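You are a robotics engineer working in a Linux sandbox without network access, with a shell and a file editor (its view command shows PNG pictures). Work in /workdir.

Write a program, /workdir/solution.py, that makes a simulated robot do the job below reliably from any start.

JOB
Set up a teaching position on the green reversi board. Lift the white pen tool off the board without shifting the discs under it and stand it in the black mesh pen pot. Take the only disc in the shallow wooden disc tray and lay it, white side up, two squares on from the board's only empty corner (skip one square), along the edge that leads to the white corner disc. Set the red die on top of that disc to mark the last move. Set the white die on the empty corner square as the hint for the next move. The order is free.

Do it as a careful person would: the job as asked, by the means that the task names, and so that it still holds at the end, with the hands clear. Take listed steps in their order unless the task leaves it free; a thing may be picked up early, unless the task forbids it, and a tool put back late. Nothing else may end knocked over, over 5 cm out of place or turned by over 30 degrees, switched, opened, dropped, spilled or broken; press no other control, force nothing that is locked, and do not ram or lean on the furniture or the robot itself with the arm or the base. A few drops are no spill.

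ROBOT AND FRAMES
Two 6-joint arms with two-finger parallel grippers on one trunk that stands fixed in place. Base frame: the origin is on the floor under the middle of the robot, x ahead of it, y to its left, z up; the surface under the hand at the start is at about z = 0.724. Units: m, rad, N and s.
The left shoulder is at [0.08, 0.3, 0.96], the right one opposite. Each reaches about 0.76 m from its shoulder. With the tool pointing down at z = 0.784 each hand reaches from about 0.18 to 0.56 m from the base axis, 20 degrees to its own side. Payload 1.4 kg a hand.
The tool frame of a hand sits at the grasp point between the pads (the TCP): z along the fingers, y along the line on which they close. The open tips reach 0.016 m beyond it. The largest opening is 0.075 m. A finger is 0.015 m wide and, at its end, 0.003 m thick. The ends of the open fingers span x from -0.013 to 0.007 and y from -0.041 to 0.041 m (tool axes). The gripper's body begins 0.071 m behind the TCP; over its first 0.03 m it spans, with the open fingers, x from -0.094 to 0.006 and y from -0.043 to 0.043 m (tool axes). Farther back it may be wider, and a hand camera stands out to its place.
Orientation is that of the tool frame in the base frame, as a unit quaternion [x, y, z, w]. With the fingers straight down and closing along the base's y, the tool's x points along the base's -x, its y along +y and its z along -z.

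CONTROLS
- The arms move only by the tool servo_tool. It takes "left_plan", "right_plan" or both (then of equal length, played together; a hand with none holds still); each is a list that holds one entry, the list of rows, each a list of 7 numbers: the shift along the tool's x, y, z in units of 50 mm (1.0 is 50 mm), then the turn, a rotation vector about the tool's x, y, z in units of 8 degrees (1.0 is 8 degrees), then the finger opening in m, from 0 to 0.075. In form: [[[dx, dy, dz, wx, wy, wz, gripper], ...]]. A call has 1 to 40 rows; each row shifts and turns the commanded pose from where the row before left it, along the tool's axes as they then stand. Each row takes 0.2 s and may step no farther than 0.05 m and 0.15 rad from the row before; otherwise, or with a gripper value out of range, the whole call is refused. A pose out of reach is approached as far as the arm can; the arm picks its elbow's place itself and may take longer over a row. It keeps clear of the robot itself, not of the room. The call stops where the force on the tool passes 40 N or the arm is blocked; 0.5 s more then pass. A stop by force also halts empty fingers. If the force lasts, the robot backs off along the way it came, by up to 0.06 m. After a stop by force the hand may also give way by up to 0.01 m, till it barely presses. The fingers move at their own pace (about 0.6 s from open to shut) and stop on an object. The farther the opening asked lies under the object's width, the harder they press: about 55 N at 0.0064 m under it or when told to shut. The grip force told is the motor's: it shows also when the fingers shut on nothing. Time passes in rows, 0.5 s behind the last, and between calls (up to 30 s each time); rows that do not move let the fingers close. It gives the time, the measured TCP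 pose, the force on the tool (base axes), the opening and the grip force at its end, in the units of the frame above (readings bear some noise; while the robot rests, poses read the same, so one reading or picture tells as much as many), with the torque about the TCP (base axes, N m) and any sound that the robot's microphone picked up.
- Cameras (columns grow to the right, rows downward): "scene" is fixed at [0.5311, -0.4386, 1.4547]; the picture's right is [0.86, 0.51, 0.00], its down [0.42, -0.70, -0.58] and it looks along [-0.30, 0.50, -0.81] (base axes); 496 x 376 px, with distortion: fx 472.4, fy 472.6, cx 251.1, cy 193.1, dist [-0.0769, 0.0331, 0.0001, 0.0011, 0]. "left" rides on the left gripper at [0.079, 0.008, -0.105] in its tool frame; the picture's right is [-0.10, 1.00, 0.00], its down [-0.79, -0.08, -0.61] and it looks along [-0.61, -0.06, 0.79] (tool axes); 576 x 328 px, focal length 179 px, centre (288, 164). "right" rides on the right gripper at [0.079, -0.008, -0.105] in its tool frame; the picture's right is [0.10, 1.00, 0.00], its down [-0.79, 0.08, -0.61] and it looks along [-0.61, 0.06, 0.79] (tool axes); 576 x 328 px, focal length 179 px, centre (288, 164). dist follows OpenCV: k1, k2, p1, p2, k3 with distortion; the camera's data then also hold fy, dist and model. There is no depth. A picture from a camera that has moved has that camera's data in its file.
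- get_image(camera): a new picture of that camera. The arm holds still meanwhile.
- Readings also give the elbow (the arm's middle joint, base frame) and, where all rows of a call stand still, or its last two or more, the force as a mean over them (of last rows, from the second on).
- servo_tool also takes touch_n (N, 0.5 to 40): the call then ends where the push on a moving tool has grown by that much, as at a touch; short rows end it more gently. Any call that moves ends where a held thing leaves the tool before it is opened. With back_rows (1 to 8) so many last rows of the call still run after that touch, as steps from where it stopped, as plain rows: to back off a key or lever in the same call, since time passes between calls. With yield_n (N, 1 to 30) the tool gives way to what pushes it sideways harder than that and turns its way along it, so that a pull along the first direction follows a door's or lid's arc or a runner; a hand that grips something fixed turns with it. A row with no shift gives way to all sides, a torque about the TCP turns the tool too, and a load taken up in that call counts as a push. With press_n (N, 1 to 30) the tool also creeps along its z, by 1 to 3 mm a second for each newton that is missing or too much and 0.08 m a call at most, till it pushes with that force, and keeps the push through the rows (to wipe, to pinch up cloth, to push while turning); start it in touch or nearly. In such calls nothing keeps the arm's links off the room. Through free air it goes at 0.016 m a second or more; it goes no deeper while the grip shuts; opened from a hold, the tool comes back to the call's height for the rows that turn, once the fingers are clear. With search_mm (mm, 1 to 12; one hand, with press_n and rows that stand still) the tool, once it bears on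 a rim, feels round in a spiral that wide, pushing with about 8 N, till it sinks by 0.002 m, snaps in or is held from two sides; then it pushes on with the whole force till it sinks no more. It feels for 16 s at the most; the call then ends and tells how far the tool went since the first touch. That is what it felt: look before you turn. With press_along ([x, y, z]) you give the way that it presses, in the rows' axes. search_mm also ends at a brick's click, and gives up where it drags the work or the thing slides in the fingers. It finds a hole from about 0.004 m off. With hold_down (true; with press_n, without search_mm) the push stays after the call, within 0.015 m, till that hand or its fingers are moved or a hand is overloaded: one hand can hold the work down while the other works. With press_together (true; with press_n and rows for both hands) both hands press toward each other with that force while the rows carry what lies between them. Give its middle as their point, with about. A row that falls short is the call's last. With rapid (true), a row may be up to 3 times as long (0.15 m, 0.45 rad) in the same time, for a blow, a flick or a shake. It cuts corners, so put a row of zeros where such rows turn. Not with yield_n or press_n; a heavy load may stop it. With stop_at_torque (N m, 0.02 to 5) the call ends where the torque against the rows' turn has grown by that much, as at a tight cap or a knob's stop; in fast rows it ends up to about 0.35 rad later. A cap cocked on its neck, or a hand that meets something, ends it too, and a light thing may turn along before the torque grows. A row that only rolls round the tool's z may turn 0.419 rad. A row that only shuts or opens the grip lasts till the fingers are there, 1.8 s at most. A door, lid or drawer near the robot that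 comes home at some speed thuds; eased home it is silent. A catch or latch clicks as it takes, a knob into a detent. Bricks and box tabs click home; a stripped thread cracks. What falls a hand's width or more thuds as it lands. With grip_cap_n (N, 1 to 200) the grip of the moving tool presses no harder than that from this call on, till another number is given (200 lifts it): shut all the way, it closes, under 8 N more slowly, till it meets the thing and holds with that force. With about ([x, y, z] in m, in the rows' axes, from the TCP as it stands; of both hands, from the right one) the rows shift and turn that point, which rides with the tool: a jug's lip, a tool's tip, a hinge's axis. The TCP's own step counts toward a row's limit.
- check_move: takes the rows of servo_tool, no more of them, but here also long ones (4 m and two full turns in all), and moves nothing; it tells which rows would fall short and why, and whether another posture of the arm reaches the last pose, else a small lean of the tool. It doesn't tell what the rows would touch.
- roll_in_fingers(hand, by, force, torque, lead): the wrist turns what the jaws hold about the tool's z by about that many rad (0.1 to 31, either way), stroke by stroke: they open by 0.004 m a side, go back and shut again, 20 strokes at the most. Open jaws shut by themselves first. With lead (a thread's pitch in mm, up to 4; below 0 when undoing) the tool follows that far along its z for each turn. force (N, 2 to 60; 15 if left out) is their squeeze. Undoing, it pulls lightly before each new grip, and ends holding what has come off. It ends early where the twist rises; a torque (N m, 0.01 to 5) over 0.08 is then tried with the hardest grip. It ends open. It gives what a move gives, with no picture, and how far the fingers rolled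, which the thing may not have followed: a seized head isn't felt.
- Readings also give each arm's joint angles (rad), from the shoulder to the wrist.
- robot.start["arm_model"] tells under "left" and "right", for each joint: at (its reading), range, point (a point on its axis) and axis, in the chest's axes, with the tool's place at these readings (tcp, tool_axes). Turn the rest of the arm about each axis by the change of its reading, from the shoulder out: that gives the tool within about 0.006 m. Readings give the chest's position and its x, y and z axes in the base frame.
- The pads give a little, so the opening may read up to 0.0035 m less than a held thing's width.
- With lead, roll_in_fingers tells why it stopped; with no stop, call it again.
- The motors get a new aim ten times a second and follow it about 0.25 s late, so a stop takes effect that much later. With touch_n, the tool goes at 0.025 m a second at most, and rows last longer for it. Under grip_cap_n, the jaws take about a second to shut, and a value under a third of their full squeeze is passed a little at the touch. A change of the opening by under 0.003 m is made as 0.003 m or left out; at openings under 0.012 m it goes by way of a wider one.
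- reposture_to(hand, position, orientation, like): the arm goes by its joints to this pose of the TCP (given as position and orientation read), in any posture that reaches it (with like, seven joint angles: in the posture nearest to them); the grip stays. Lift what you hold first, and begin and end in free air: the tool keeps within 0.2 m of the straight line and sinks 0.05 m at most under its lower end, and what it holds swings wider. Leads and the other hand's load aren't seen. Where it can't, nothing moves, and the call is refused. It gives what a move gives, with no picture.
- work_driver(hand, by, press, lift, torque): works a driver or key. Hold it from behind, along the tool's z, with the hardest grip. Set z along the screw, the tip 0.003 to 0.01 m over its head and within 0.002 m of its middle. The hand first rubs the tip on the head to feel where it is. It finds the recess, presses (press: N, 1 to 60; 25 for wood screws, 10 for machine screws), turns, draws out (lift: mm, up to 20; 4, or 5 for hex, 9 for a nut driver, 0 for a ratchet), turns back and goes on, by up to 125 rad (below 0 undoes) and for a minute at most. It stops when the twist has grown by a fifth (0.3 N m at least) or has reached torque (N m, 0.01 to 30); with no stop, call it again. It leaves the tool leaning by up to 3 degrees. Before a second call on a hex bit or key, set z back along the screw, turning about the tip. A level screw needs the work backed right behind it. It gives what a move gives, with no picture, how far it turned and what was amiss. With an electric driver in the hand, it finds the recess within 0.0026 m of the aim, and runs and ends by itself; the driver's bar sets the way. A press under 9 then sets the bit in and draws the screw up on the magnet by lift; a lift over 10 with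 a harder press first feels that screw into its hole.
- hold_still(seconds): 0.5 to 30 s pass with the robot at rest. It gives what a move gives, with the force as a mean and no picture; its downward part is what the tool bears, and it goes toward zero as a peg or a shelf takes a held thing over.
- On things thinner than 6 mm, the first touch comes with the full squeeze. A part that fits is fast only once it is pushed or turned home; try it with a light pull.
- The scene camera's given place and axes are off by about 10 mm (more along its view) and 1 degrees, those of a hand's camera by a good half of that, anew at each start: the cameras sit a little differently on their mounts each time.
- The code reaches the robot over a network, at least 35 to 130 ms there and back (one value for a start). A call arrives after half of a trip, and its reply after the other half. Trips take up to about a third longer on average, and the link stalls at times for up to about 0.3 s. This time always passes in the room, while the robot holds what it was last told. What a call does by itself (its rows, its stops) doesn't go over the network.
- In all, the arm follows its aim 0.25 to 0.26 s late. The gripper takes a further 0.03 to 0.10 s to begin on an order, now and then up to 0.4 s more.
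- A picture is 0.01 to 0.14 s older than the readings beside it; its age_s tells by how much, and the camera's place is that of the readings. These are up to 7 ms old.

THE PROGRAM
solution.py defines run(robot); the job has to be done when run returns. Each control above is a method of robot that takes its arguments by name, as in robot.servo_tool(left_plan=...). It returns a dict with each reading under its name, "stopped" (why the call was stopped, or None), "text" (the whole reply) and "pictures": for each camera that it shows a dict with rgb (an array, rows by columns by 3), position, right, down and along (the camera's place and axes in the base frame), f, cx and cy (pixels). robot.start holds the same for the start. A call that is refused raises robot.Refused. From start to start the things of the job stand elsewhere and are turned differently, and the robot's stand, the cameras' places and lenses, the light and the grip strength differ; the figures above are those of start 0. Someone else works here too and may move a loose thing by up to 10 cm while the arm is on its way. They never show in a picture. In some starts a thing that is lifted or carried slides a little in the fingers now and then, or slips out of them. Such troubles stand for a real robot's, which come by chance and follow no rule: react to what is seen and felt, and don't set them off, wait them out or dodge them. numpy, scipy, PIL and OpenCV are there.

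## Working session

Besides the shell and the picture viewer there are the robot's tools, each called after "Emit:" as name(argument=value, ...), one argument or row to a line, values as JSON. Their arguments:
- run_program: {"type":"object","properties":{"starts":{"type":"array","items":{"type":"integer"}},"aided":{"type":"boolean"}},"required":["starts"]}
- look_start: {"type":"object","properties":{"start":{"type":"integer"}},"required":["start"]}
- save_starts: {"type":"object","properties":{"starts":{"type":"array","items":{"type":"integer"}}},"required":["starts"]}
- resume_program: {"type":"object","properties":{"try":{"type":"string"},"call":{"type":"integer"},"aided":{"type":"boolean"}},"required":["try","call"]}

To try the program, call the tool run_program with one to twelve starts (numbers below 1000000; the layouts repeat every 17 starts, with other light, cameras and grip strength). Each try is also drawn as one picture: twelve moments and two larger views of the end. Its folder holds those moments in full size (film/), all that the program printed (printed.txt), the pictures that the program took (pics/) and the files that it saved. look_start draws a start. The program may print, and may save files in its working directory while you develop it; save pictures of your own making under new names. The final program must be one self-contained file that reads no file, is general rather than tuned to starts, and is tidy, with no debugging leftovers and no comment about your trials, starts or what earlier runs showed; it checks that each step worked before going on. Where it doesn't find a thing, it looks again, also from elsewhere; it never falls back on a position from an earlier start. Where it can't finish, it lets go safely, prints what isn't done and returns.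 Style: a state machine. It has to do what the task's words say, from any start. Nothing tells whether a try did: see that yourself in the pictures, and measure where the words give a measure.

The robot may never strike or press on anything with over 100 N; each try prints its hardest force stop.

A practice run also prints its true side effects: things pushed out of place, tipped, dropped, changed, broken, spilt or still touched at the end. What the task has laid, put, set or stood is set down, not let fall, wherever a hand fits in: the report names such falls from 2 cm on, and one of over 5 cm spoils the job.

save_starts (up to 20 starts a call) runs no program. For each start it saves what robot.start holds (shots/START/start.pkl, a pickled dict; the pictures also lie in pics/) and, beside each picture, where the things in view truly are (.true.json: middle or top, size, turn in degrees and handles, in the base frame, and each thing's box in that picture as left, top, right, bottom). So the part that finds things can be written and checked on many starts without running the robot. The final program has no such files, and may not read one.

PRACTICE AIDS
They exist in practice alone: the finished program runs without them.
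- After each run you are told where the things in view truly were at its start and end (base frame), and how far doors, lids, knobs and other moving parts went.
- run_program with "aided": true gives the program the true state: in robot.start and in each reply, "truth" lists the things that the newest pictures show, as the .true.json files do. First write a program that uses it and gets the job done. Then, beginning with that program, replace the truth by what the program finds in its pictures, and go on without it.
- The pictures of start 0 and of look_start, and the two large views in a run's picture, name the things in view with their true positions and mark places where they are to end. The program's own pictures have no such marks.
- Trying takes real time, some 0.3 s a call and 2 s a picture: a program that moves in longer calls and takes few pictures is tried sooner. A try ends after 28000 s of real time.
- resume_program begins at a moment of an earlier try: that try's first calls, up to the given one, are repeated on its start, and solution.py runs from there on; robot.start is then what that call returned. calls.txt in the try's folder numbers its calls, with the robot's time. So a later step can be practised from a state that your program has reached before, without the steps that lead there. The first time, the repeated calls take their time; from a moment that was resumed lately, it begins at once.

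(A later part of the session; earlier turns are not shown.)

```bash
cd /workdir; ls; wc -l src/*.py; cat build.sh; cat src/h_job.py
```

```text
__pycache__
an1.py
an10.py
an11.py
an12.py
an13.py
an14.py
an15.py
an16.py
an17.py
an18.py
an19.py
an2.py
an20.py
an21.py
an22.py
an23.py
an24.py
an25.py
an26.py
an27.py
an28.py
an29.py
an3.py
an30.py
an31.py
an32.py
an33.py
an34.py
an35.py
an36.py
an37.py
an38.py
an39.py
an4.py
an40.py
an41.py
an42.py
an43.py
an44.py
an45.py
an46.py
an47.py
an48.py
an49.py
an5.py
an50.py
an51.py
an52.py
an53.py
an6.py
an7.py
an8.py
an9.py
bad_disc.pkl
bad_pen.pkl
bad_red.pkl
bad_white.pkl
build.sh
cal.pkl
core.py
dev.py
exp2.py
exp3.py
exp4.py
exp5.py
exp_base.py
fake.py
fallback_013.py
kin.py
logs.py
mkworlds.py
mont.py
pics
rep.pkl
runs
s1.txt
s2.txt
s3.txt
s4.txt
shots
solution.py
src
start0
stress.py
tab.py
v
vis.py
world_stub.py
worlds.pkl
  131 src/a_geometry.py
  118 src/b_view.py
  212 src/c_board.py
  240 src/d_arm.py
   64 src/e_rig.py
   62 src/f_things.py
  219 src/g1_room.py
  237 src/g2_see.py
  325 src/h_job.py
 1608 total
#!/bin/bash
cd /workdir
cat src/*.py > core.py
case $1 in
 dev) (cat core.py; echo "STATES='calibrate survey approach pick place hand_over insert recover put_back give_up finish slide'.split(); STATES=[n for n in STATES if hasattr(Job,n)]"; cat dev.py) > solution.py;;
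 final) cp core.py solution.py;;
esac
python3 -m py_compile solution.py
# ---------------------------------------------------------------- the job

class Job:
    """The state machine: each state is a method that returns the next state."""

    def __init__(self, robot):
        self.rig = Rig(robot)
        self.left, self.right = self.rig.arms["left"], self.rig.arms["right"]
        self.tries, self.open_steps = dict.fromkeys(THINGS, 0), list(THINGS)
        self.world = self.name = self.arm = self.grasp = self.in_hand = self.carry_on = None
        self.setbacks = 0

    def run(self):
        state, troubles = self.calibrate, 0
        while state is not None:
            try:
                state = state()
            except Trouble as trouble:
                print(f"Trouble: {trouble}.")
                troubles += 1
                state = self.recover if troubles < TROUBLES else self.give_up if troubles == TROUBLES else None
        print("Not done: " + ", ".join(self.open_steps) + "." if self.open_steps else "The position is set up.")

    # ------------------------------------------------------------ ways

    @property
    def table(self):
        return self.rig.board.table if self.rig.board else TABLE_GUESS

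    def holds(self, arm):
        return self.in_hand is not None and arm is self.arm

    def travel(self, arm, goal):
        """Goes to a pose by the lowest way that is clear."""
        room, start = self.world and self.world.where and self.world.room(None), arm.pose
        points = hand_points(arm.opening)
        if self.holds(arm):
            points = np.vstack([points, transform(self.in_hand, THINGS[self.name].points)])
        options = []
        for height in (0, 0.07, 0.1, 0.14, 0.19, 0.25, 0.3) if room else (0.22, 0.18, 0):
            corners = [shifted(pose, max(0, self.table + height - pose[2, 3]) * UP) for pose in (start, goal)]
            rise, whole = arm.path(corners[:1], 0.03), arm.path(corners + [goal], 0.03)
            if whole is None:
                continue
            across = arm.path(corners, 0.03)[len(rise) - 1:]
            poses = [reading @ arm.departure(joints, arm.error) for reading, joints in across]
            clearance = min(room.clearance(transform(pose, points)).min() for pose in poses) if room else 1
            options.append((clearance, whole))
            if clearance > 0.016:
                break
        self.rig.follow(arm, best(options)[1] if options else None)

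    def park(self, arm):
        side = np.sign(arm.points[0, 1])
        spot = np.r_[arm.points[0, :2], self.table + 0.26 + 0.04 * self.holds(arm)] + 0.22 * heading(0.4 * side)
        if np.linalg.norm(arm.pose[:3, 3] - spot) > 0.05:
            self.travel(arm, frame(tool_axes(0.2 * side, 0), spot))

    def other(self, arm):
        return self.left if arm is self.right else self.right

    def look_at(self, arm, target, turn=0.0, pitch=0.12, roll=0.0, distance=0.24):
        """A picture of the hand's camera, taken toward a point from the nearest pose within reach."""
        self.park(self.other(arm))
        for lean in np.arange(pitch, 0.9, 0.12):
            axes = tool_axes(arm.bearing(target) + turn, lean, roll)
            pose = frame(axes, target + axes[:, 2] * distance / axes[2, 2])
            if arm.ease(pose) > 0.05:
                self.travel(arm, pose)
                break
        return self.rig.look(arm.name)

    def overview(self, arm, bearing, distance):
        return self.look_at(arm, np.r_[arm.points[0, :2], self.table] + distance * heading(bearing))

    def look_around(self):
        """Takes pictures from more and more places until all things are found."""
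        for arm in (self.right, self.left):
            self.park(arm)
        views, held = [self.rig.look("scene")], self.name if self.in_hand is not None else None
        self.rig.board.follow(views[0])
        enough = 4 if self.world.where else 5
        for name, bearing, distance in SURVEY_VIEWS:
            if not self.holds(self.rig.arms[name]):
                views.append(self.overview(self.rig.arms[name], bearing, distance))
                if len(views) >= enough:
                    self.world.recognise(views, held)
                    if self.world.missing() <= {held}:
                        break

    def lower(self, goal, heights, way=UP, arm=None):
        """Comes down in steps, since each step corrects the one before."""
        arm = arm or self.arm
        for height in heights:
            stop = shifted(goal, height * way)
            self.rig.move(arm, stop, step=0.01)
            if np.linalg.norm((arm.pose - stop)[:3, 3]) > 0.01:
                raise Trouble(f"something is in the {arm.name} hand's way")

    def has_hold(self):
        return -0.008 < self.arm.opening - THINGS[self.name].width < 0.007 and self.arm.grip == 0

    def check_hold(self):
        if not self.has_hold():
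            raise Trouble(f"the {self.name} isn't in the {self.arm.name} hand")

    def let_go(self, spare, rise):
        """Opens the hand and draws it up."""
        arm = self.arm
        self.rig.set_grip(arm, THINGS[self.name].width + spare)
        self.in_hand = None
        self.rig.move(arm, shifted(arm.pose, 0.012 * UP), shifted(arm.pose, rise * UP), step=0.01)

    def aim(self):
        """Corrects the grasp by a close look; False if the thing lies too differently for that."""
        before = self.world.where[self.name]
        now = self.world.look_closer(self.name, self.rig.look(self.arm.name))
        if now is None:
            raise Trouble(f"the {self.name} isn't where it was")
        change = untwist(inverse(before) @ now)
        self.grasp = now @ inverse(before) @ self.grasp
        return np.linalg.norm(change[:3]) < 0.01 and abs(change[5]) < 0.3

    def set_down(self, goal):
        """Lowers the held thing on to its support, and lets go."""
        self.lower(goal, (0.003, -0.0005))
        self.rig.settle(self.arm, goal, 0.002, 2)
        self.check_hold()
        self.world.where[self.name] = self.world.grounded(self.name, self.arm.pose @ self.in_hand)
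        self.let_go(0.012, HOVER)

    # ------------------------------------------------------------ states

    def calibrate(self):
        """Finds the board, and learns from its grid where the hands and cameras truly are."""
        rig = self.rig
        for arm in (self.left, self.right):
            self.park(arm)
        if rig.board is None:
            scene = rig.look("scene")
            rig.board = Board.find(scene)
            if rig.board is None:
                raise Trouble("the board isn't in view")
            rig.board.note(scene)
            rig.scene_pose, rig.bare_table = scene.pose, rig.board.table_beside(scene)
            rig.whites["scene"] = rig.board.white_in([scene])
        for arm in (self.right, self.left):
            middle, side = rig.board.pose[:3, 3], np.sign(arm.points[0, 1])
            target = middle - 0.12 * heading(arm.bearing(middle))
            views = [self.look_at(arm, target, side * turn, pitch, roll, distance)
                     for turn, pitch, roll, distance in CALIBRATION_VIEWS]
            fitted = [view for view in views if view.fitted]
            for view in fitted:
                rig.board.note(view)
            bearings = [0.9, 0.5, 0.0, 0.7, 1.1, 0.25]
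            while len(fitted) < 3 or not arm.learn_fingertips(views):
                if len(fitted) < 3 or not bearings:
                    raise Trouble(f"the {arm.name} hand's camera can't be calibrated")
                views.append(self.overview(arm, side * bearings.pop(0), 0.42))
            rig.whites[arm.name] = rig.board.white_in(fitted)
        if rig.board.targets() is None:
            raise Trouble("the board's corners aren't clear")
        self.world = World(rig.board)
        return self.survey

    def survey(self):
        """Looks at the whole table and chooses the open step that has been tried least."""
        world = self.world
        self.look_around()
        self.open_steps = [name for name in THINGS if not world.in_place(name)]
        ready = [name for name in self.open_steps if name in world.where and self.tries[name] < TRIES
                 and {"red die": world.in_place("disc"), "pen": "pot" in world.where}.get(name, True)]
        if not ready:
            return self.finish
        self.name = min(ready, key=lambda name: self.tries[name] // 2)
        self.tries[self.name] += 1
        return self.approach

    def approach(self):
        """Goes above the thing until a look from there finds it where it is expected."""
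        for _ in range(4):
            plan = plan_grasp(self.rig.arms, self.world, self.name)
            if plan is None and self.name != "pen":
                plan = plan_slide(self.rig.arms, self.world, self.name)
            if plan is None:
                raise Trouble(f"the {self.name} is out of reach")
            self.arm, self.grasp, *shift = plan
            self.park(self.other(self.arm))
            self.travel(self.arm, shifted(self.grasp, HOVER * UP))
            self.rig.set_grip(self.arm, THINGS[self.name].width + SPARE)
            if self.aim():
                self.lower(self.grasp, (0.024,))
                if self.aim():
                    return functools.partial(self.slide, *shift) if shift else self.pick
        raise Trouble(f"the {self.name} doesn't stay in its place")

    def slide(self, shift):
        """Draws a thing that leaves the fingers no room into the open, pressing lightly on its top."""
        arm = self.arm
        self.rig.set_grip(arm, 0.0)
        self.lower(self.grasp, (0.011, 0.004, -0.002))
        self.rig.move(arm, shifted(self.grasp, shift - 0.002 * UP), step=0.003)
        self.rig.move(arm, shifted(self.grasp, shift + HOVER * UP), step=0.008)
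        self.rig.set_grip(arm, THINGS[self.name].width + SPARE)
        return self.survey

    def pick(self):
        arm = self.arm
        self.lower(self.grasp, (0.011, 0.004, 0))
        self.rig.settle(arm, self.grasp, 0.002, 2)
        self.rig.set_grip(arm, 0.0)
        self.check_hold()
        self.in_hand = pinched(arm.pose, self.world.where.pop(self.name), THINGS[self.name])
        self.carry_on, self.setbacks = self.hand_over if self.name == "pen" else self.place, 0
        self.rig.move(arm, shifted(self.grasp, 0.01 * UP), shifted(self.grasp, HOVER * UP), step=0.008)
        self.check_hold()
        return self.carry_on

    def place(self):
        arm, world = self.arm, self.world
        goal = plan_release(arm, world, self.name, self.in_hand)
        self.travel(arm, shifted(goal, HOVER * UP))
        self.check_hold()
        views = [self.rig.look(arm.name)]
        self.lower(goal, (0.018,))
        views.append(self.rig.look(arm.name))
        if not any(view.fitted for view in views) and not self.setbacks:
            raise Trouble("the board isn't where it was")
        self.lower(goal, (0.008,))
        if self.name == "disc":
            held = arm.pose @ self.in_hand
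            quality, seen = world.fit("disc", [self.rig.look(arm.name)], held)
            if quality > 0.8 and apart(seen, held) > 0.0035:
                self.in_hand, goal = inverse(arm.pose) @ seen, shifted(goal, (held - seen)[:3, 3])
                self.lower(goal, (0.008,))
        self.set_down(goal)
        return self.survey

    def hand_over(self):
        """The right hand turns the pen's tail up, and the left hand takes it from above."""
        giver, taker = self.right, self.left
        offer, grasp = plan_hand_over(giver, taker, self.world, self.in_hand)
        self.travel(giver, offer)
        self.rig.settle(giver, offer, 0.002, 2)
        self.check_hold()
        self.rig.set_grip(taker, PEN_WIDTH + 0.03)
        pen = giver.pose @ self.in_hand
        back = -pen[:3, 0]
        self.travel(taker, shifted(pen @ grasp, 0.06 * back))
        self.lower(pen @ grasp, (0.035, 0.015, 0.005, 0), back, taker)
        self.check_hold()
        self.rig.set_grip(taker, 0.0)
        if not -0.008 < taker.opening - PEN_WIDTH < 0.007:
            raise Trouble("the left hand missed the pen")
        self.arm, self.in_hand, self.carry_on = taker, pinched(taker.pose, pen, THINGS["pen"]), self.insert
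        self.rig.set_grip(giver, PEN_WIDTH + 0.03)
        self.rig.move(giver, giver.pose @ twist([0, 0, -0.06, 0, 0, 0]), step=0.015)
        self.check_hold()
        self.park(giver)
        return self.insert

    def insert(self):
        """Dips the pen's point into the middle of the pot's mouth, then stands it beside the pencil."""
        arm, world = self.arm, self.world
        if "pot" not in world.where:
            raise Trouble("the pot isn't in view")
        pot = world.where["pot"]
        pen = plan_stand(arm, world, self.in_hand, stands_in_pot(world))
        goal, back = pen @ inverse(self.in_hand), -pen[:3, 0]
        at_mouth = transform(pen, [PEN_HALF - POT_HEIGHT, 0, PEN_HEIGHT / 2])
        centred = shifted(goal, (pot[:3, 3] - at_mouth) * [0.8, 0.8, 0])
        self.travel(arm, shifted(centred, 0.13 * back))
        world.locate("pot", [self.rig.look("scene"), self.rig.look(arm.name)])
        if "pot" not in world.where or apart(world.where["pot"], pot) > 0.012:
            raise Trouble("the pot isn't where it was")
        self.lower(centred, (0.11, 0.095, 0.08), back)
        world.pen_brought_to = pot
        self.lower(goal, (0.065, 0.04, 0.012, -0.002), back)
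        self.check_hold()
        self.let_go(0.03, 0.07)
        return self.survey

    def put_back(self):
        """Sets the held thing down where it came from, or else on a free spot."""
        if self.carry_on == self.insert:
            stands = stands_on_table(self.world, self.arm.pose[:3, 3])
            self.grasp = plan_stand(self.arm, self.world, self.in_hand, stands) @ inverse(self.in_hand)
        self.travel(self.arm, shifted(self.grasp, HOVER * UP))
        self.lower(self.grasp, (0.018, 0.008))
        self.set_down(self.grasp)
        return self.survey

    def back_off(self):
        """Opens a hand that has missed or lost its thing, and lifts both hands if they are low."""
        if self.in_hand is not None and not self.has_hold():
            self.in_hand = None
        for arm in (self.left, self.right):
            if arm.grip == 0 and not self.holds(arm):
                self.rig.set_grip(arm, min(max(arm.opening, 0.016) + 0.016, WIDE_OPEN))
            if arm.pose[2, 3] < self.table + 0.22:
                self.rig.move(arm, shifted(arm.pose, 0.05 * UP), step=0.012)

    def recover(self):
        self.back_off()
        if self.in_hand is None:
            return self.survey if self.world else self.calibrate
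        self.setbacks += 1
        if self.setbacks > 2:
            return self.put_back
        self.look_around()
        return self.carry_on

    def give_up(self):
        self.back_off()
        if self.in_hand is not None:
            self.put_back()
        return self.finish

    def finish(self):
        for arm in (self.left, self.right):
            self.park(arm)


def run(robot):
    Job(robot).run()
```

```bash
cd /workdir; cat src/g2_see.py
```

```text
# ---------------------------------------------------------------- seeing

class Sighting:
    """The pixels round a shape in one picture: where they show its colour and where they lack it."""

    def __init__(self, view, shape, pose, evidence, room):
        self.view, self.shape = view, shape
        middle = shape.face.mean(0) * [1, 1, 0]
        half = abs(shape.points - middle).max(0)[:2] + 0.014 + 0.1 * shape.width
        corners = view.project(transform(pose, middle + box(half, shape.height)))
        rows, columns = np.nonzero(fill(np.zeros(view.size[::-1], np.uint8), corners, 1))
        self.stride = int(np.sqrt(len(rows) / 2500)) + 1
        self.pixels = np.c_[columns, rows][(rows % self.stride == 0) & (columns % self.stride == 0)]
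        free = ~room.hides(view, self.pixels, pose[2, 3] + shape.face[:, 2].max()) if len(self.pixels) else 0
        self.shows, self.lacks = (image[self.pixels[:, 1], self.pixels[:, 0]] * free for image in evidence)
        outline = cv2.convexHull(np.float32(view.project(transform(pose, shape.face))))
        self.area = cv2.contourArea(outline) / self.stride ** 2 + 8
        self.margin = 1.5 + min(0.4 * shape.width, 0.012) * view.scale(pose[:3, 3])

    def outside(self, pose, solids):
        return np.min([beyond(self.view.project(transform(pose, solid)), self.pixels) for solid in solids], 0)

    def score(self, pose):
        face, parts = (np.clip(0.5 - self.outside(pose, solids) / (self.stride + 0.5), 0, 1)
                       for solids in ([self.shape.face], self.shape.parts))
        return (parts @ self.shows - face @ self.lacks) / self.area

    def verdict(self, pose):
        """The share of the face that is in sight, and by how much it has more of the colour than its surround."""
        gap, seen = self.outside(pose, self.shape.parts), self.shows + self.lacks
        face, ring = self.outside(pose, [self.shape.face]) < -0.5, (gap > 1.5) & (gap < self.margin)
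        filled, spilt = (self.shows[zone].sum() / (seen[zone].sum() + 1) for zone in (face, ring))
        return seen[face].sum() / self.area, filled - spilt


def fit_shape(shape, sightings, guess, turns):
    """The pose in the plane of the guess that fits the pictures best, starting from each of these turns."""
    scale = np.array([0.005, 0.005, min(0.4, 0.012 / shape.length)])[:2 + (len(shape.yaws) > 1)]
    middle = upright(shape.face.mean(0))

    def moved(change, turn):
        x, y, yaw = np.r_[change * scale, 0][:3]
        return guess @ middle @ upright([x, y, 0], yaw + turn) @ inverse(middle)

    def cost(change, turn):
        return 0.002 * change @ change - sum(sighting.score(moved(change, turn)) for sighting in sightings)

    def descend(turn):
        change = np.zeros(len(scale))
        for size in (1.0, -0.6):
            simplex = change + size * np.vstack([0 * scale, np.eye(len(scale))])
            change = minimize(cost, change, (turn,), "Nelder-Mead",
                              options={"initial_simplex": simplex, "xatol": 0.04, "fatol": 1, "maxfev": 150}).x
        return -cost(change, turn), moved(change, turn)

    return best(map(descend, turns))[1]


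def stands_out(views, colour, points):
    """How much more of a colour these points show than their surround, in all pictures but the most telling."""
    shows, seen = [], 0
    for view in views:
        shade, pixels = view.colours[colour], view.project(points)
        visible = sample(np.float32(~view.hidden), pixels)
        shows.append(visible * sample(shade - blur(shade, 0.014 * view.scale(points.reshape(-1, 3)[0])), pixels))
        seen = seen + visible
    return (np.sum(shows, 0) - np.max(shows, 0)) / np.maximum(seen - 1, 1.5)


class World:
    """What lies where on the table."""

    STEP = 0.002
    PLANE = lattice(np.arange(0.15, 0.75, STEP), np.arange(-0.55, 0.6, STEP), [0]).reshape(300, -1, 3)

    def __init__(self, board):
        self.board, self.where = board, {}
        self.clutter = self.overhangs = np.zeros(Room.SHAPE)
        self.corner, self.square = board.targets()
        self.pencil = self.pen_end = np.zeros((0, 3))  # points, from the pot's foot
        self.pen_brought_to = None  # the pot's pose at that time

    def target(self, name):
        if name == "red die":
            return self.where["disc"][:3, 3] + DISC_HEIGHT * UP
        return transform(self.board.pose, Board.CELLS[self.square if name == "disc" else self.corner])

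    def in_place(self, name):
        if name == "pen":
            return len(self.pen_end) > 0
        if name not in self.where or name == "red die" and not self.in_place("disc"):
            return False
        return np.linalg.norm(self.where[name][:3, 3] - self.target(name)) < THINGS[name].tolerance

    def missing(self):
        return {name for name in ("pot", *THINGS) if name not in self.where} - ({"pen"} if len(self.pen_end) else set())

    def solids(self, name):
        return [transform(self.where[name], part) for part in SHAPES[name].parts]

    def room(self, without):
        board = self.board
        slab = [box([BOARD_HALF] * 2, 0)] + walls(np.full(2, BOARD_HALF), BOARD_HALF - 4.03 * SQUARE, BOARD_RIM)
        solids = [transform(board.pose, solid) for solid in slab] + board.discs()
        for name in self.where.keys() - {without}:
            parts = walls(TRAY_HALF, TRAY_WALL, TRAY_HEIGHT) if name == "tray" else SHAPES[name].parts
            solids += [transform(self.where[name], part) for part in parts]
        if "pot" in self.where and without != "pot":
            solids += [self.where["pot"][:3, 3] + point + box([0.005] * 2, 0.005)
                       for point in np.vstack([self.pencil, self.pen_end])]
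        return Room(board.table, solids, self.clutter, self.overhangs)

    def on_board(self, points):
        return abs(transform(inverse(self.board.pose), points)[..., :2]).max(-1) < BOARD_HALF

    def grounded(self, name, pose):
        """The pose, set down on what lies under it."""
        point, height = pose[:3, 3], self.board.table
        if self.on_board(point):
            discs = self.board.discs() + (self.solids("disc") if name != "disc" and "disc" in self.where else [])
            nearest = min(np.linalg.norm((disc.mean(0) - point)[:2]) for disc in discs)
            height = self.board.top + DISC_HEIGHT * (name == "pen" or nearest < DISC_RADIUS)
        elif name in THINGS and "tray" in self.where:
            height += TRAY_FLOOR * (abs(transform(inverse(self.where["tray"]), point)[:2]) < TRAY_HALF).all()
        return shifted(pose, (height - point[2]) * UP)

    def evidence(self, name, view):
        """Where a picture shows a thing's colour, unless another thing accounts for that, and where it doesn't."""
        colour = SHAPES[name].colour
        alike = [solid for other in self.where if other != name and SHAPES[other].colour == colour
                 for solid in self.solids(other)]
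        if colour == "white":
            alike += self.board.discs(white_only=name == "pen")
        elif colour == "black":
            alike.append(self.board.solid())
        shade = view.colours[colour]
        return shade * ~(view.hidden | view.silhouette(alike, 1)), (1 - shade) * ~view.hidden

    def candidates(self, name, views):
        """The poses at which a thing's face stands out most from its surround."""
        shape = SHAPES[name]
        level = self.board.table + 0.002 + shape.face[:, 2].mean() + BOARD_HEIGHT * self.on_board(self.PLANE)
        plane = self.PLANE + level[..., None] * UP
        shows, lacks = sum(sample(np.dstack(self.evidence(name, view)), view.project(plane))
                           for view in views).transpose(2, 0, 1)
        shade, margin = (shows + 0.1) / (shows + lacks + 0.4), min(0.5 * shape.width, 0.014)
        span = int((shape.length * 0.7 + 2 * margin) / self.STEP)
        window, matches = lattice(*[np.arange(-span, span + 1) * self.STEP] * 2, [0]), []
        for yaw in shape.yaws:
            local = (window @ rotation(yaw * UP))[:, :2]
            face = beyond(shape.face[:, :2], local) < 0
            gap = np.min([beyond(part[:, :2], local) for part in shape.parts], 0)
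            ring = (gap > 0.003) & (gap < 0.003 + margin)
            kernel = np.float32(face / face.sum() - ring / ring.sum()).reshape(2 * span + 1, -1)
            matches.append(cv2.filter2D(shade, -1, kernel))
        match, yaws = np.max(matches, 0).ravel(), shape.yaws[np.argmax(matches, 0)].ravel()
        points = plane.reshape(-1, 3)
        for _ in range(3):
            peak = match.argmax()
            yield upright(points[peak], yaws[peak])
            match[np.linalg.norm(points - points[peak], axis=1) < shape.length] = -1

    def fit(self, name, views, guess, turns=(0,), sights=0.4):
        """How convincing the best pose near a guess is if it should be in sight that often, and that pose."""
        shape, room = SHAPES[name], self.room(name)
        sightings = [Sighting(view, shape, guess, self.evidence(name, view), room) for view in views]
        sightings = [sighting for sighting in sightings if (sighting.shows + sighting.lacks).sum() > 10]
        if not sightings:
            return 0, guess
        pose = fit_shape(shape, sightings, guess, turns)
        shares, contrasts = np.array([sighting.verdict(pose) for sighting in sightings]).T
        return shares @ contrasts / max(shares.sum(), sights), pose

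    def locate(self, name, views):
        """Finds a thing near its last place, or else anywhere; it is forgotten if the pictures don't show it."""
        shape, quality, pose = SHAPES[name], 0, self.where.pop(name, None)
        if pose is not None:
            quality, pose = self.fit(name, views, self.grounded(name, pose), shape.twins, 0.6)
        if quality < shape.contrast:
            quality, pose = best(self.fit(name, views, self.grounded(name, guess), shape.twins, 1.4)
                                 for guess in self.candidates(name, views))
        if quality >= shape.contrast:
            self.where[name] = self.fit(name, views, self.grounded(name, pose), shape.twins)[1]

    def look_closer(self, name, view):
        """A thing's pose by a picture from close by, or None if it isn't where it was."""
        quality, pose = self.fit(name, [view], self.where[name], SHAPES[name].twins)
        if quality < 0.6 * SHAPES[name].contrast:
            return None
        self.where[name] = self.grounded(name, pose)
        return self.where[name]

    def look_into_pot(self, views):
        """Finds the pot, the pencil in it and, if the pen was brought there, its white end above the rim."""
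        self.pen_end = self.pen_end[:0]
        self.locate("pot", views)
        if "pot" not in self.where:
            return
        pot, bearings = self.where["pot"][:3, 3], np.radians(np.arange(0, 360, 6))
        rods = np.array([pencil_line(foot, top) for foot in bearings[::2] for top in bearings])
        quality, rod = best(zip(stands_out(views, "green", pot + rods).mean(1), rods))
        if quality > 0.15:
            self.pencil = rod
        if self.pen_brought_to is None or apart(self.where["pot"], self.pen_brought_to) > 0.11:
            return
        spots = lattice(*[np.arange(-0.054, 0.055, 0.003)] * 2, np.arange(POT_HEIGHT + 0.015, 0.137, 0.003))
        spots = spots[np.linalg.norm(spots[:, :2], axis=1) < 0.054]
        quality, spot = best(zip(stands_out(views, "white", pot + spots), spots))
        if quality > 0.35:
            self.pen_end = spot + circle(0.006, 0.004, 6)

    def carve(self, views):
        """Finds what else stands on the table: columns through which the pictures show no wood."""
        rise, (rows, columns) = 0.012, Room.SHAPE
        levels = np.arange(0, 0.15, rise)
        cells = lattice(range(0, columns, 2), range(0, rows, 2), [0]) * Room.CELL + [*Room.CORNER, self.board.table]
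        known = [self.board.solid()] + [solid for name in self.where for solid in self.solids(name)]
        bare = covered = 0
        for view in views:
            pixels = view.project(cells.reshape(columns // 2, rows // 2, 1, 3) + levels[:, None] * UP)
            telling = ~(view.hidden | view.silhouette(known, 3))
            bare = bare + sample(view.colours["wood"] * telling, pixels)
            covered = covered + sample((1 - view.colours["wood"]) * telling, pixels)
        behind_table = np.cumsum((bare[..., 0] > 1.5) & (covered[..., 0] < 0.3), 0) > 8
        solid = (covered > 2 * bare + 1.2) & behind_table[..., None]
        tops = [(solid * np.cumprod(solid | (levels < gap), 2) * (levels + rise)).max(2).T for gap in (0, 0.05)]
        self.clutter, self.overhangs = (np.kron(top * (top > 0.02), np.ones((2, 2))) for top in tops)

    def recognise(self, views, held):
        self.clutter = np.zeros(Room.SHAPE)
        self.look_into_pot(views)
        for name in SHAPES:
            if name not in (held, "pot") and not (name == "pen" and self.in_place(name)):
                self.locate(name, views)
        self.carve(views)
```

```bash
cd /workdir; cat src/a_geometry.py src/b_view.py src/c_board.py
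```

```text
"""Set up a reversi teaching position with a two-armed robot.

The board's grid is the yardstick: every picture that shows it corrects a model of
where the hands and cameras truly are. A state machine surveys the table, does the
next open step, and surveys again until the position stands.
"""
import copy
import functools
import itertools

import cv2
import numpy as np
from scipy.optimize import minimize
from scipy.spatial.distance import cdist
from scipy.spatial.transform import Rotation

# Sizes of the things, in m.
TABLE_GUESS = 0.724
SQUARE = 0.042
BOARD_HEIGHT, BOARD_HALF, BOARD_RIM = 0.024, 0.190, 0.007
TRAY_HALF, TRAY_HEIGHT, TRAY_FLOOR, TRAY_WALL = np.array([0.08, 0.0475]), 0.018, 0.0055, 0.005
DISC_RADIUS, DISC_HEIGHT = 0.017, 0.0063
DIE = 0.016
PEN_HALF, PEN_WIDTH, PEN_HEIGHT = 0.0675, 0.012, 0.011
POT_RADIUS, POT_FOOT_RADIUS, POT_HEIGHT, POT_FLOOR = 0.039, 0.035, 0.097, 0.004
PENCIL_LENGTH = 0.175
BOTTLE_RADIUS, BOTTLE_HEIGHT = 0.019, 0.096

HOVER = 0.04  # height above a grasp at which the hand travels and looks
SPARE = 0.016  # opening beyond a thing's width
# Turn, pitch and roll of the tool in rad, and its height over the board in m.
CALIBRATION_VIEWS = [(0.0, 0.25, 0.0, 0.2), (0.8, 0.1, 0.2, 0.17), (-0.9, 0.45, -0.2, 0.17), (0.3, 0.55, 0.0, 0.1)]
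# Arm, bearing from its shoulder in rad and distance in m of the spots that a survey looks at.
SURVEY_VIEWS = [("left", 0.05, 0.36), ("left", -0.35, 0.44), ("left", -0.7, 0.33), ("right", 0.95, 0.44),
                ("right", 0.4, 0.36), ("right", 0.0, 0.42), ("left", 0.4, 0.44), ("left", -1.0, 0.46)]
TRIES, TROUBLES = 5, 16  # for one thing, and in all

UP = np.array([0.0, 0.0, 1.0])
FINGERS_DOWN = np.diag([-1.0, 1.0, -1.0])


class Trouble(Exception):
    """A step went wrong in a way that another try may mend."""


# ---------------------------------------------------------------- geometry

def rotation(vector):
    return cv2.Rodrigues(np.asarray(vector, float))[0]


def rotvec(matrix):
    return Rotation.from_matrix(matrix[:3, :3]).as_rotvec()


def frame(axes, origin):
    pose = np.eye(4)
    pose[:3, :3], pose[:3, 3] = axes, origin
    return pose


def inverse(pose):
    return frame(pose[:3, :3].T, -pose[:3, :3].T @ pose[:3, 3])


def twist(six):
    return frame(rotation(six[3:]), six[:3])


def untwist(pose):
    return np.r_[pose[:3, 3], rotvec(pose)]


def transform(pose, points):
    return np.asarray(points) @ pose[:3, :3].T + pose[:3, 3]


def shifted(pose, shift):
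    return frame(pose[:3, :3], pose[:3, 3] + shift)


def heading(angle):
    return np.array([np.cos(angle), np.sin(angle), 0.0])


def tool_axes(yaw, pitch, roll=0.0):
    """Fingers down, camera behind; a positive pitch leans the tips toward the yaw."""
    return rotation(yaw * UP) @ FINGERS_DOWN @ rotation([roll, 0, 0]) @ rotation([0, -pitch, 0])


def upright(position, yaw=0.0):
    return frame(rotation(yaw * UP), position)


def yaw_of(pose):
    return np.arctan2(pose[1, 0], pose[0, 0])


def unit(vector):
    return vector / np.linalg.norm(vector)


def apart(first, second):
    """The level distance of two poses."""
    return np.linalg.norm(first[:2, 3] - second[:2, 3])


def lattice(*axes):
    return np.stack(np.meshgrid(*axes, indexing="ij"), -1).reshape(-1, len(axes))


def box(half, height):
    return lattice([-half[0], half[0]], [-half[1], half[1]], [0, height])


def circle(radius, height, count=24):
    angle = np.linspace(0, 2 * np.pi, count, endpoint=False)
    return np.c_[radius * np.cos(angle), radius * np.sin(angle), np.full(count, height)]


def best(options):
    """The best of these (rating, value) pairs, or None."""
    rated = [option for option in options if option[0] is not None]
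    return max(rated, key=lambda option: option[0]) if rated else None


def jacobian(function, size, step=1e-5):
    base = function(np.zeros(size))
    return base, np.array([(function(d) - base) / step for d in np.eye(size) * step]).T


# ---------------------------------------------------------------- pictures

def camera_pose(picture):
    axes = np.array([picture["right"], picture["down"], picture["along"]]).T
    return frame(Rotation.from_matrix(axes).as_matrix(), picture["position"])


def sample(image, pixels, outside=0.0):
    """The image's values at any array of pixel positions."""
    flat = np.asarray(pixels, np.float32).reshape(-1, 2)
    block = np.zeros((len(flat) // 1024 + 1, 1024, 2), np.float32)
    block.reshape(-1, 2)[:len(flat)] = flat
    values = cv2.remap(image, block, None, cv2.INTER_LINEAR, borderMode=cv2.BORDER_CONSTANT,
                       borderValue=[outside] * 4)
    return values.reshape((-1,) + image.shape[2:])[:len(flat)].reshape(np.shape(pixels)[:-1] + image.shape[2:])


def ramp(values, low, high):
    return np.clip((values - low) / (high - low), 0, 1).astype(np.float32)


def blur(image, sigma):
    return cv2.GaussianBlur(image, (0, 0), sigma)


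def beyond(corners, pixels):
    """How far each pixel lies outside the convex hull of these corners."""
    hull = cv2.convexHull(corners.astype(np.float32))[:, 0]
    edge = np.roll(hull, -1, 0) - hull
    normal = edge[:, ::-1] * np.float32([1, -1]) / (np.linalg.norm(edge, axis=1)[:, None] + 1e-9)
    return (normal @ np.float32(pixels).T - (hull * normal).sum(1)[:, None]).max(0)


def coverage(corners, pixels, softness):
    """How much of each pixel lies in the convex hull of these corners."""
    return np.clip(0.5 - beyond(corners, pixels) / softness, 0, 1)


def fill(image, corners, value):
    hull = cv2.convexHull(np.round(corners * 8).astype(np.int32))
    return cv2.fillConvexPoly(image, hull, value, shift=3)


class View:
    """A picture with its camera."""

    def __init__(self, picture):
        self.rgb = np.asarray(picture["rgb"], np.float32)
        self.size = np.array(self.rgb.shape[1::-1])
        self.focal = np.array([picture["f"], picture.get("fy", picture["f"])])
        self.centre = np.array([picture["cx"], picture["cy"]]) - 0.5
        self.distortion = np.array(picture.get("dist", np.zeros(5)), float)
        self.given = camera_pose(picture)
        self.pose = self.given.copy()
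        red, green, blue = np.moveaxis(blur(self.rgb, 0.6), 2, 0)
        self.green = (ramp((np.minimum(green, 1.4 * blue) - red) / (red + green + blue + 40), 0.04, 0.10)
                      * ramp(1.35 * green - blue, 0, 15))

    def sort_colours(self, white, table):
        """How surely each pixel shows each colour, given this camera's white and some points on the table."""
        rgb = blur(self.rgb, 0.5) / np.float32(white)
        rgb /= np.percentile(rgb.mean(2), 96)
        red, green, blue = np.moveaxis(rgb, 2, 0)
        most, coolness = rgb.max(2), blue / (red + 0.01)
        spots = self.project(table)
        wood = sample(coolness, spots)[sample(red, spots) > 0.7]
        wood = np.clip(np.percentile(wood, 60), 0.62, 0.85) if len(wood) > 200 else 0.73
        paleness = (coolness - wood) / (1 - wood)
        reddish = ramp((red - 1.9 * green + 0.9 * blue) / (red + green + blue + 0.6), 0.03, 0.09)
        wooden = ramp(red, 0.3, 0.45) * (1 - reddish)
        self.colours = {
            "white": ramp(paleness, 0.3, 0.65) * ramp(red / (most + 0.01), 0.7, 0.85) * ramp(blue, 0.35, 0.65),
            "red": reddish,
            "black": ramp(most, 0.55, 0.35),
            "amber": ramp(coolness / wood - 0.5 * red, 0.42, 0.3) * wooden,
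            "wood": ramp(paleness, 0.4, 0.2) * wooden,
            "green": ramp((green - red) / (most + 0.1), -0.03, 0.08),
        }

    def project(self, points, pose=None):
        pose = self.pose if pose is None else pose
        local = (np.asarray(points) - pose[:3, 3]) @ pose[:3, :3]
        x, y = np.moveaxis(local[..., :2] / np.maximum(local[..., 2:], 1e-3), -1, 0)
        if self.distortion.any():
            k1, k2, p1, p2, k3 = self.distortion
            r = np.minimum(x * x + y * y, 2)
            scale = 1 + r * (k1 + r * (k2 + r * k3))
            x, y = (x * scale + 2 * p1 * x * y + p2 * (r + 2 * x * x),
                    y * scale + 2 * p2 * x * y + p1 * (r + 2 * y * y))
        return np.clip(np.stack([x, y], -1) * self.focal + self.centre, -5000, 5000)

    def rays(self, pixels):
        flat = (np.asarray(pixels, float) - self.centre) / self.focal
        if self.distortion.any():
            flat = cv2.undistortPoints(flat.reshape(-1, 1, 2), np.eye(3), self.distortion).reshape(flat.shape)
        return np.concatenate([flat, np.ones(flat.shape[:-1] + (1,))], -1)

    def ground(self, pixels, height):
        """Where the pixels' rays meet a level plane."""
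        rays = self.rays(pixels) @ self.pose[:3, :3].T
        return self.pose[:3, 3] + rays * (height - self.pose[2, 3]) / np.minimum(rays[..., 2:], -1e-3)

    def scale(self, point):
        """Pixels to the metre at a point."""
        return self.focal[0] / np.linalg.norm(self.pose[:3, 3] - point)

    def inside(self, pixels, margin=2):
        return ((pixels >= margin) & (pixels <= self.size - 1 - margin)).all(-1)

    def silhouette(self, solids, margin=0):
        mask = np.zeros(self.size[::-1], np.uint8)
        for solid in solids:
            ahead = solid[(solid - self.pose[:3, 3]) @ self.pose[:3, 2] > 0.04]
            if len(ahead) > 2:
                fill(mask, self.project(ahead), 1)
        return cv2.dilate(mask, np.ones((2 * margin + 1,) * 2)) > 0


# ---------------------------------------------------------------- the board

class BoardMatch:
    """Finds a camera's pose in the board's frame: first by the green area, then by the grid lines."""

    def __init__(self, view, guess, empty):
        self.view, self.guess = view, guess
        y, x = np.meshgrid(*[(np.arange(256) - 127.5) * 0.002] * 2, indexing="ij")
        i, j = (np.clip(np.floor(a / SQUARE + 4).astype(int), 0, 7) for a in (x, y))
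        chance = np.where(np.hypot(x - (i - 3.5) * SQUARE, y - (j - 3.5) * SQUARE) < 0.018,
                          0.47 + 0.45 * empty[8 * i + j], 0.9)
        self.chance = np.where(np.maximum(abs(x), abs(y)) > 4 * SQUARE + 0.002, 0, chance).astype(np.float32)
        pixels = lattice(np.arange(2, view.size[0], 4), np.arange(2, view.size[1], 4))
        self.rays = view.rays(pixels).astype(np.float32)
        near = np.flatnonzero(abs(self.hits([guess])[0]).max(1) < 0.27)
        near = near[::1 + len(near) // 3000]
        self.rays, self.green = self.rays[near], view.green[pixels[near, 1], pixels[near, 0]]

    def hits(self, poses):
        poses = np.asarray(poses, np.float32)
        rays = self.rays @ poses[:, :3, :3].transpose(0, 2, 1)
        return poses[:, None, :2, 3] + rays[..., :2] * poses[:, None, 2:3, 3] / np.maximum(-rays[..., 2:], 1e-3)

    def score(self, poses, softness):
        chance = sample(blur(self.chance, softness), np.clip(self.hits(poses) / 0.002 + 127.5, -9, 300))
        return np.log(chance + 0.03) @ self.green + np.log(1 - 0.7 * chance) @ (1 - self.green)

    def search(self, cover):
        """Cross-entropy search round the guess, then the grid fit that agrees best with the green area."""
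        def poses(trials):
            moves = np.tile(np.eye(4), (len(trials), 1, 1))
            moves[:, :3, :3], moves[:, :3, 3] = Rotation.from_rotvec(trials[:, 3:]).as_matrix(), trials[:, :3]
            return self.guess @ moves

        if self.green.sum() < 30:
            return None
        random, mean, weight = np.random.default_rng(0), np.zeros(6), np.linalg.inv(cover)
        for stage in range(14):
            trials = random.multivariate_normal(mean, cover, 300 if stage else 900)
            score = self.score(poses(trials), max(1, 8 - 0.7 * stage)) - 2 * (trials @ weight * trials).sum(1)
            best = trials[np.argsort(-score)[:30]]
            cover = 0.8 * (best - mean).T @ (best - mean) / len(best) + 0.15 * cover
            mean = best.mean(0)
        fit = self.refine(poses(mean[None])[0])
        if fit is None:
            return None
        options = [shifted(fit[0], [i * SQUARE, j * SQUARE, 0]) for i in (0, -1, 1) for j in (0, -1, 1)]
        best = np.argmax(self.score(options, 1))
        return self.refine(options[best]) if best else fit

    def line_marks(self, pose, reach):
        """Points of the grid, the lines' normals in the picture, and where the lines are seen."""
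        view = self.view
        spots = lattice(np.arange(-4, 5), (np.arange(-4, 4)[:, None] + np.linspace(0.12, 0.88, 6)).ravel(), [0])
        points = np.r_[spots, spots[:, [1, 0, 2]]] * SQUARE
        along = np.repeat([[0.0, 1, 0], [1, 0, 0]], len(spots), 0)
        pixels = view.project(points, pose)
        tangent = view.project(points + 0.002 * along, pose) - pixels
        normal = tangent[:, ::-1] * [1, -1] / (np.linalg.norm(tangent, axis=1)[:, None] + 1e-9)
        per_mm = abs(((view.project(points + 0.001 * along[:, [1, 0, 2]], pose) - pixels) * normal).sum(1))
        use = view.inside(pixels, 3) & (per_mm > 0.3)
        points, pixels, tangent, normal = points[use], pixels[use], tangent[use], normal[use]
        offsets = np.arange(-reach - 0.5, reach + 0.51, 0.5)
        middle = pixels[:, None] + offsets[:, None] * normal[:, None]
        side = (np.clip(2 * per_mm[use], 1.6, 4)[:, None] * normal)[:, None]

        def strip(image, places):
            return sum(sample(image, places + k * tangent[:, None]) for k in (-1, 0, 1)) / 3

        light = np.log(blur(view.rgb[..., 1] + view.rgb[..., 2], 0.5) + 20)
        left, line, right = (strip(light, middle + k * side) for k in (-1, 0, 1))
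        ridge = (left + right) / 2 - line
        on_felt = np.minimum(strip(view.green, middle - side), strip(view.green, middle + side)) > 0.8
        score = np.where(on_felt & (np.minimum(left, right) - line > ridge / 2), ridge, 0)[:, 1:-1]
        best = score.argmax(1) + 1
        before, peak, after = (ridge[np.arange(len(best)), best + k] for k in (-1, 0, 1))
        good = (score.max(1) > 0.05) & (peak >= before) & (peak >= after)
        offset = offsets[best] + 0.25 * (before - after) / np.minimum(before - 2 * peak + after, -1e-6)
        return points[good], normal[good], (pixels + offset[:, None] * normal)[good]

    def refine(self, start):
        """The pose that fits the grid lines and its information matrix, or None."""
        pose, prior = start, np.diag([1 / 0.02 ** 2] * 3 + [1 / 0.08 ** 2] * 3)
        for reach in (5, 3, 2, 1.5):
            points, normal, seen = self.line_marks(pose, reach)
            if len(points) < 20:
                return None
            for stage in range(4):
                miss, rates = jacobian(
                    lambda d: ((self.view.project(points, pose @ twist(d)) - seen) * normal).sum(1), 6)
                weight = 1 / (1 + (miss / max(0.3, reach * 0.6 ** stage / 3)) ** 2) / 0.3 ** 2
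                information = rates.T @ (rates * weight[:, None]) + prior
                pose = pose @ twist(-np.linalg.solve(
                    information, rates.T @ (weight * miss) + prior @ untwist(inverse(start) @ pose)))
        return (pose, information) if np.mean(abs(miss) < 0.6) > 0.85 else None


class Board:
    """The board's level pose, and what its squares hold."""

    CELLS = (lattice(range(8), range(8), [3.5]) - 3.5) * SQUARE

    def __init__(self, pose):
        self.pose = pose
        self.top = pose[2, 3]
        self.table = self.top - BOARD_HEIGHT
        self.votes, self.lights = [np.zeros(64)], [[] for _ in self.CELLS]

    @classmethod
    def find(cls, view):
        """The board as this picture shows it, or None."""
        step, height = 0.004, TABLE_GUESS + BOARD_HEIGHT
        plane = lattice(np.arange(250) * step, np.arange(-175, 175) * step, [height])
        green = sample(view.green - 0.15, view.project(plane)).reshape(250, 350)
        window, options = lattice(range(-62, 63), range(-62, 63), [0]) * step, []
        for yaw in np.radians(np.arange(-45, 45, 3)):
            square = abs(window @ rotation(yaw * UP)).max(1) < 4 * SQUARE
            match = cv2.filter2D(green, -1, square.reshape(125, 125).astype(np.float32),
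                                 borderType=cv2.BORDER_CONSTANT)
            options.append((match.max(), frame(rotation(yaw * UP), plane[match.argmax()])))
        guess = inverse(max(options, key=lambda option: option[0])[1]) @ view.pose
        rates = jacobian(lambda d: untwist(inverse(guess) @ twist(d) @ guess), 6)[1]
        spread = np.array([0.008, 0.008, 0.02, 0.02, 0.02, 0.04])
        fit = BoardMatch(view, guess, np.zeros(64)).search(rates * spread ** 2 @ rates.T)
        if fit is None:
            return None
        seen = view.pose @ inverse(fit[0])
        board = cls(frame(rotation(np.arctan2(seen[1, 0], seen[0, 0]) * UP), seen[:3, 3]))
        view.pose = board.pose @ fit[0]
        return board

    def follow(self, scene):
        """Goes along if the fixed camera shows the board elsewhere."""
        found = Board.find(copy.copy(scene))
        if found and max(apart(found.pose, self.pose), 0.2 * abs(yaw_of(inverse(self.pose) @ found.pose))) > 0.004:
            agreement = self.occupancy(scene, inverse(found.pose) @ scene.pose) * self.empty
            if (agreement < 0).sum() < 5:
                self.pose = shifted(found.pose, (self.top - found.top) * UP)

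    @property
    def empty(self):
        """For each square: 1 if it is empty, -1 if it holds a disc, 0 if that isn't known."""
        return np.sign(np.sum(self.votes[-8:], 0))

    def around(self, view, pose, offsets, height):
        return view.project(self.CELLS[:, None] + lattice(offsets, offsets, [height]), pose)

    def occupancy(self, view, pose):
        middle = self.around(view, pose, [-0.006, 0, 0.006], 0.003)
        felt = sample(view.green, middle).mean(1)
        corners = sample(view.green, self.around(view, pose, [-0.018, 0.018], 0)).mean(1)
        return np.select([felt > 0.7, (felt < 0.3) & (corners > 0.4) & view.inside(middle).all(1)], [1, -1], 0)

    def match(self, view, cover):
        """The camera's pose by the grid and its information matrix, or None."""
        matcher = BoardMatch(view, inverse(self.pose) @ view.pose, self.empty)
        sure = np.sqrt(np.diag(cover)[:3].sum()) < 0.004
        fit = (sure and matcher.refine(matcher.guess)) or matcher.search(2 * cover)
        if fit is None:
            return None
        agreement = self.occupancy(view, fit[0]) * self.empty
        if (agreement < 0).sum() > 1 + 0.08 * (agreement > 0).sum():
            return None
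        return self.pose @ fit[0], fit[1]

    def note(self, view):
        pose = inverse(self.pose) @ view.pose
        faces = self.around(view, pose, [-0.009, 0, 0.009], DISC_HEIGHT)
        self.votes.append(self.occupancy(view, pose) * ~sample(np.float32(view.hidden), faces).any(1))
        for cell in np.flatnonzero(self.votes[-1] < 0):
            self.lights[cell].append(np.sort(sample(view.rgb[..., 1], faces[cell]))[2])

    @property
    def light(self):
        """How bright the disc on each square looks in most pictures; NaN where none was seen."""
        return np.array([np.median(values) if values else np.nan for values in self.lights])

    def white_in(self, views):
        """The colour that the white discs have in these pictures."""
        faces = (self.CELLS[self.empty < 0][:, None] + circle(0.007, DISC_HEIGHT, 6)).reshape(-1, 3)
        colours = np.vstack([sample(view.rgb, view.project(transform(self.pose, faces))) for view in views])
        colours = colours[colours.min(1) > 0.85 * np.percentile(colours.min(1), 95)]
        return np.median(colours[colours.max(1) <= np.percentile(colours.max(1), 50)], 0)

    def table_beside(self, view):
        """Points on the bare table: of the strips beside the board, the one that looks most like wood."""
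        strip = lattice(np.arange(-0.16, 0.17, 0.008), BOARD_HALF + np.arange(0.02, 0.22, 0.008), [-BOARD_HEIGHT])
        strips = [transform(self.pose @ upright([0, 0, 0], quarter * np.pi / 2), strip) for quarter in range(4)]
        return max(strips, key=lambda points: (sample(view.rgb, view.project(points)) @ [1, 0, -1]).sum())

    def solid(self):
        return transform(self.pose, box([BOARD_HALF] * 2, BOARD_HEIGHT + BOARD_RIM) - BOARD_HEIGHT * UP)

    def discs(self, white_only=False):
        """The discs as convex sets of points."""
        chosen = self.empty <= 0
        if white_only:
            chosen &= ~(self.light < 0.75 * np.nanpercentile(self.light, 90))
        return [transform(self.pose, cell + DISC) for cell in self.CELLS[chosen]]

    def targets(self):
        """The only empty corner and the square two on toward the white corner, or None."""
        corners = [corner for corner in (0, 7, 56, 63) if self.empty[corner] > 0]
        if len(corners) != 1:
            return None
        light, corner = self.light, corners[0]
        dark, bright = sorted([corner ^ 7, corner ^ 56], key=lambda other: light[other])
        if not light[bright] - light[dark] > 60:
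            return None
        return corner, corner + (bright - corner) * 2 // 7
```

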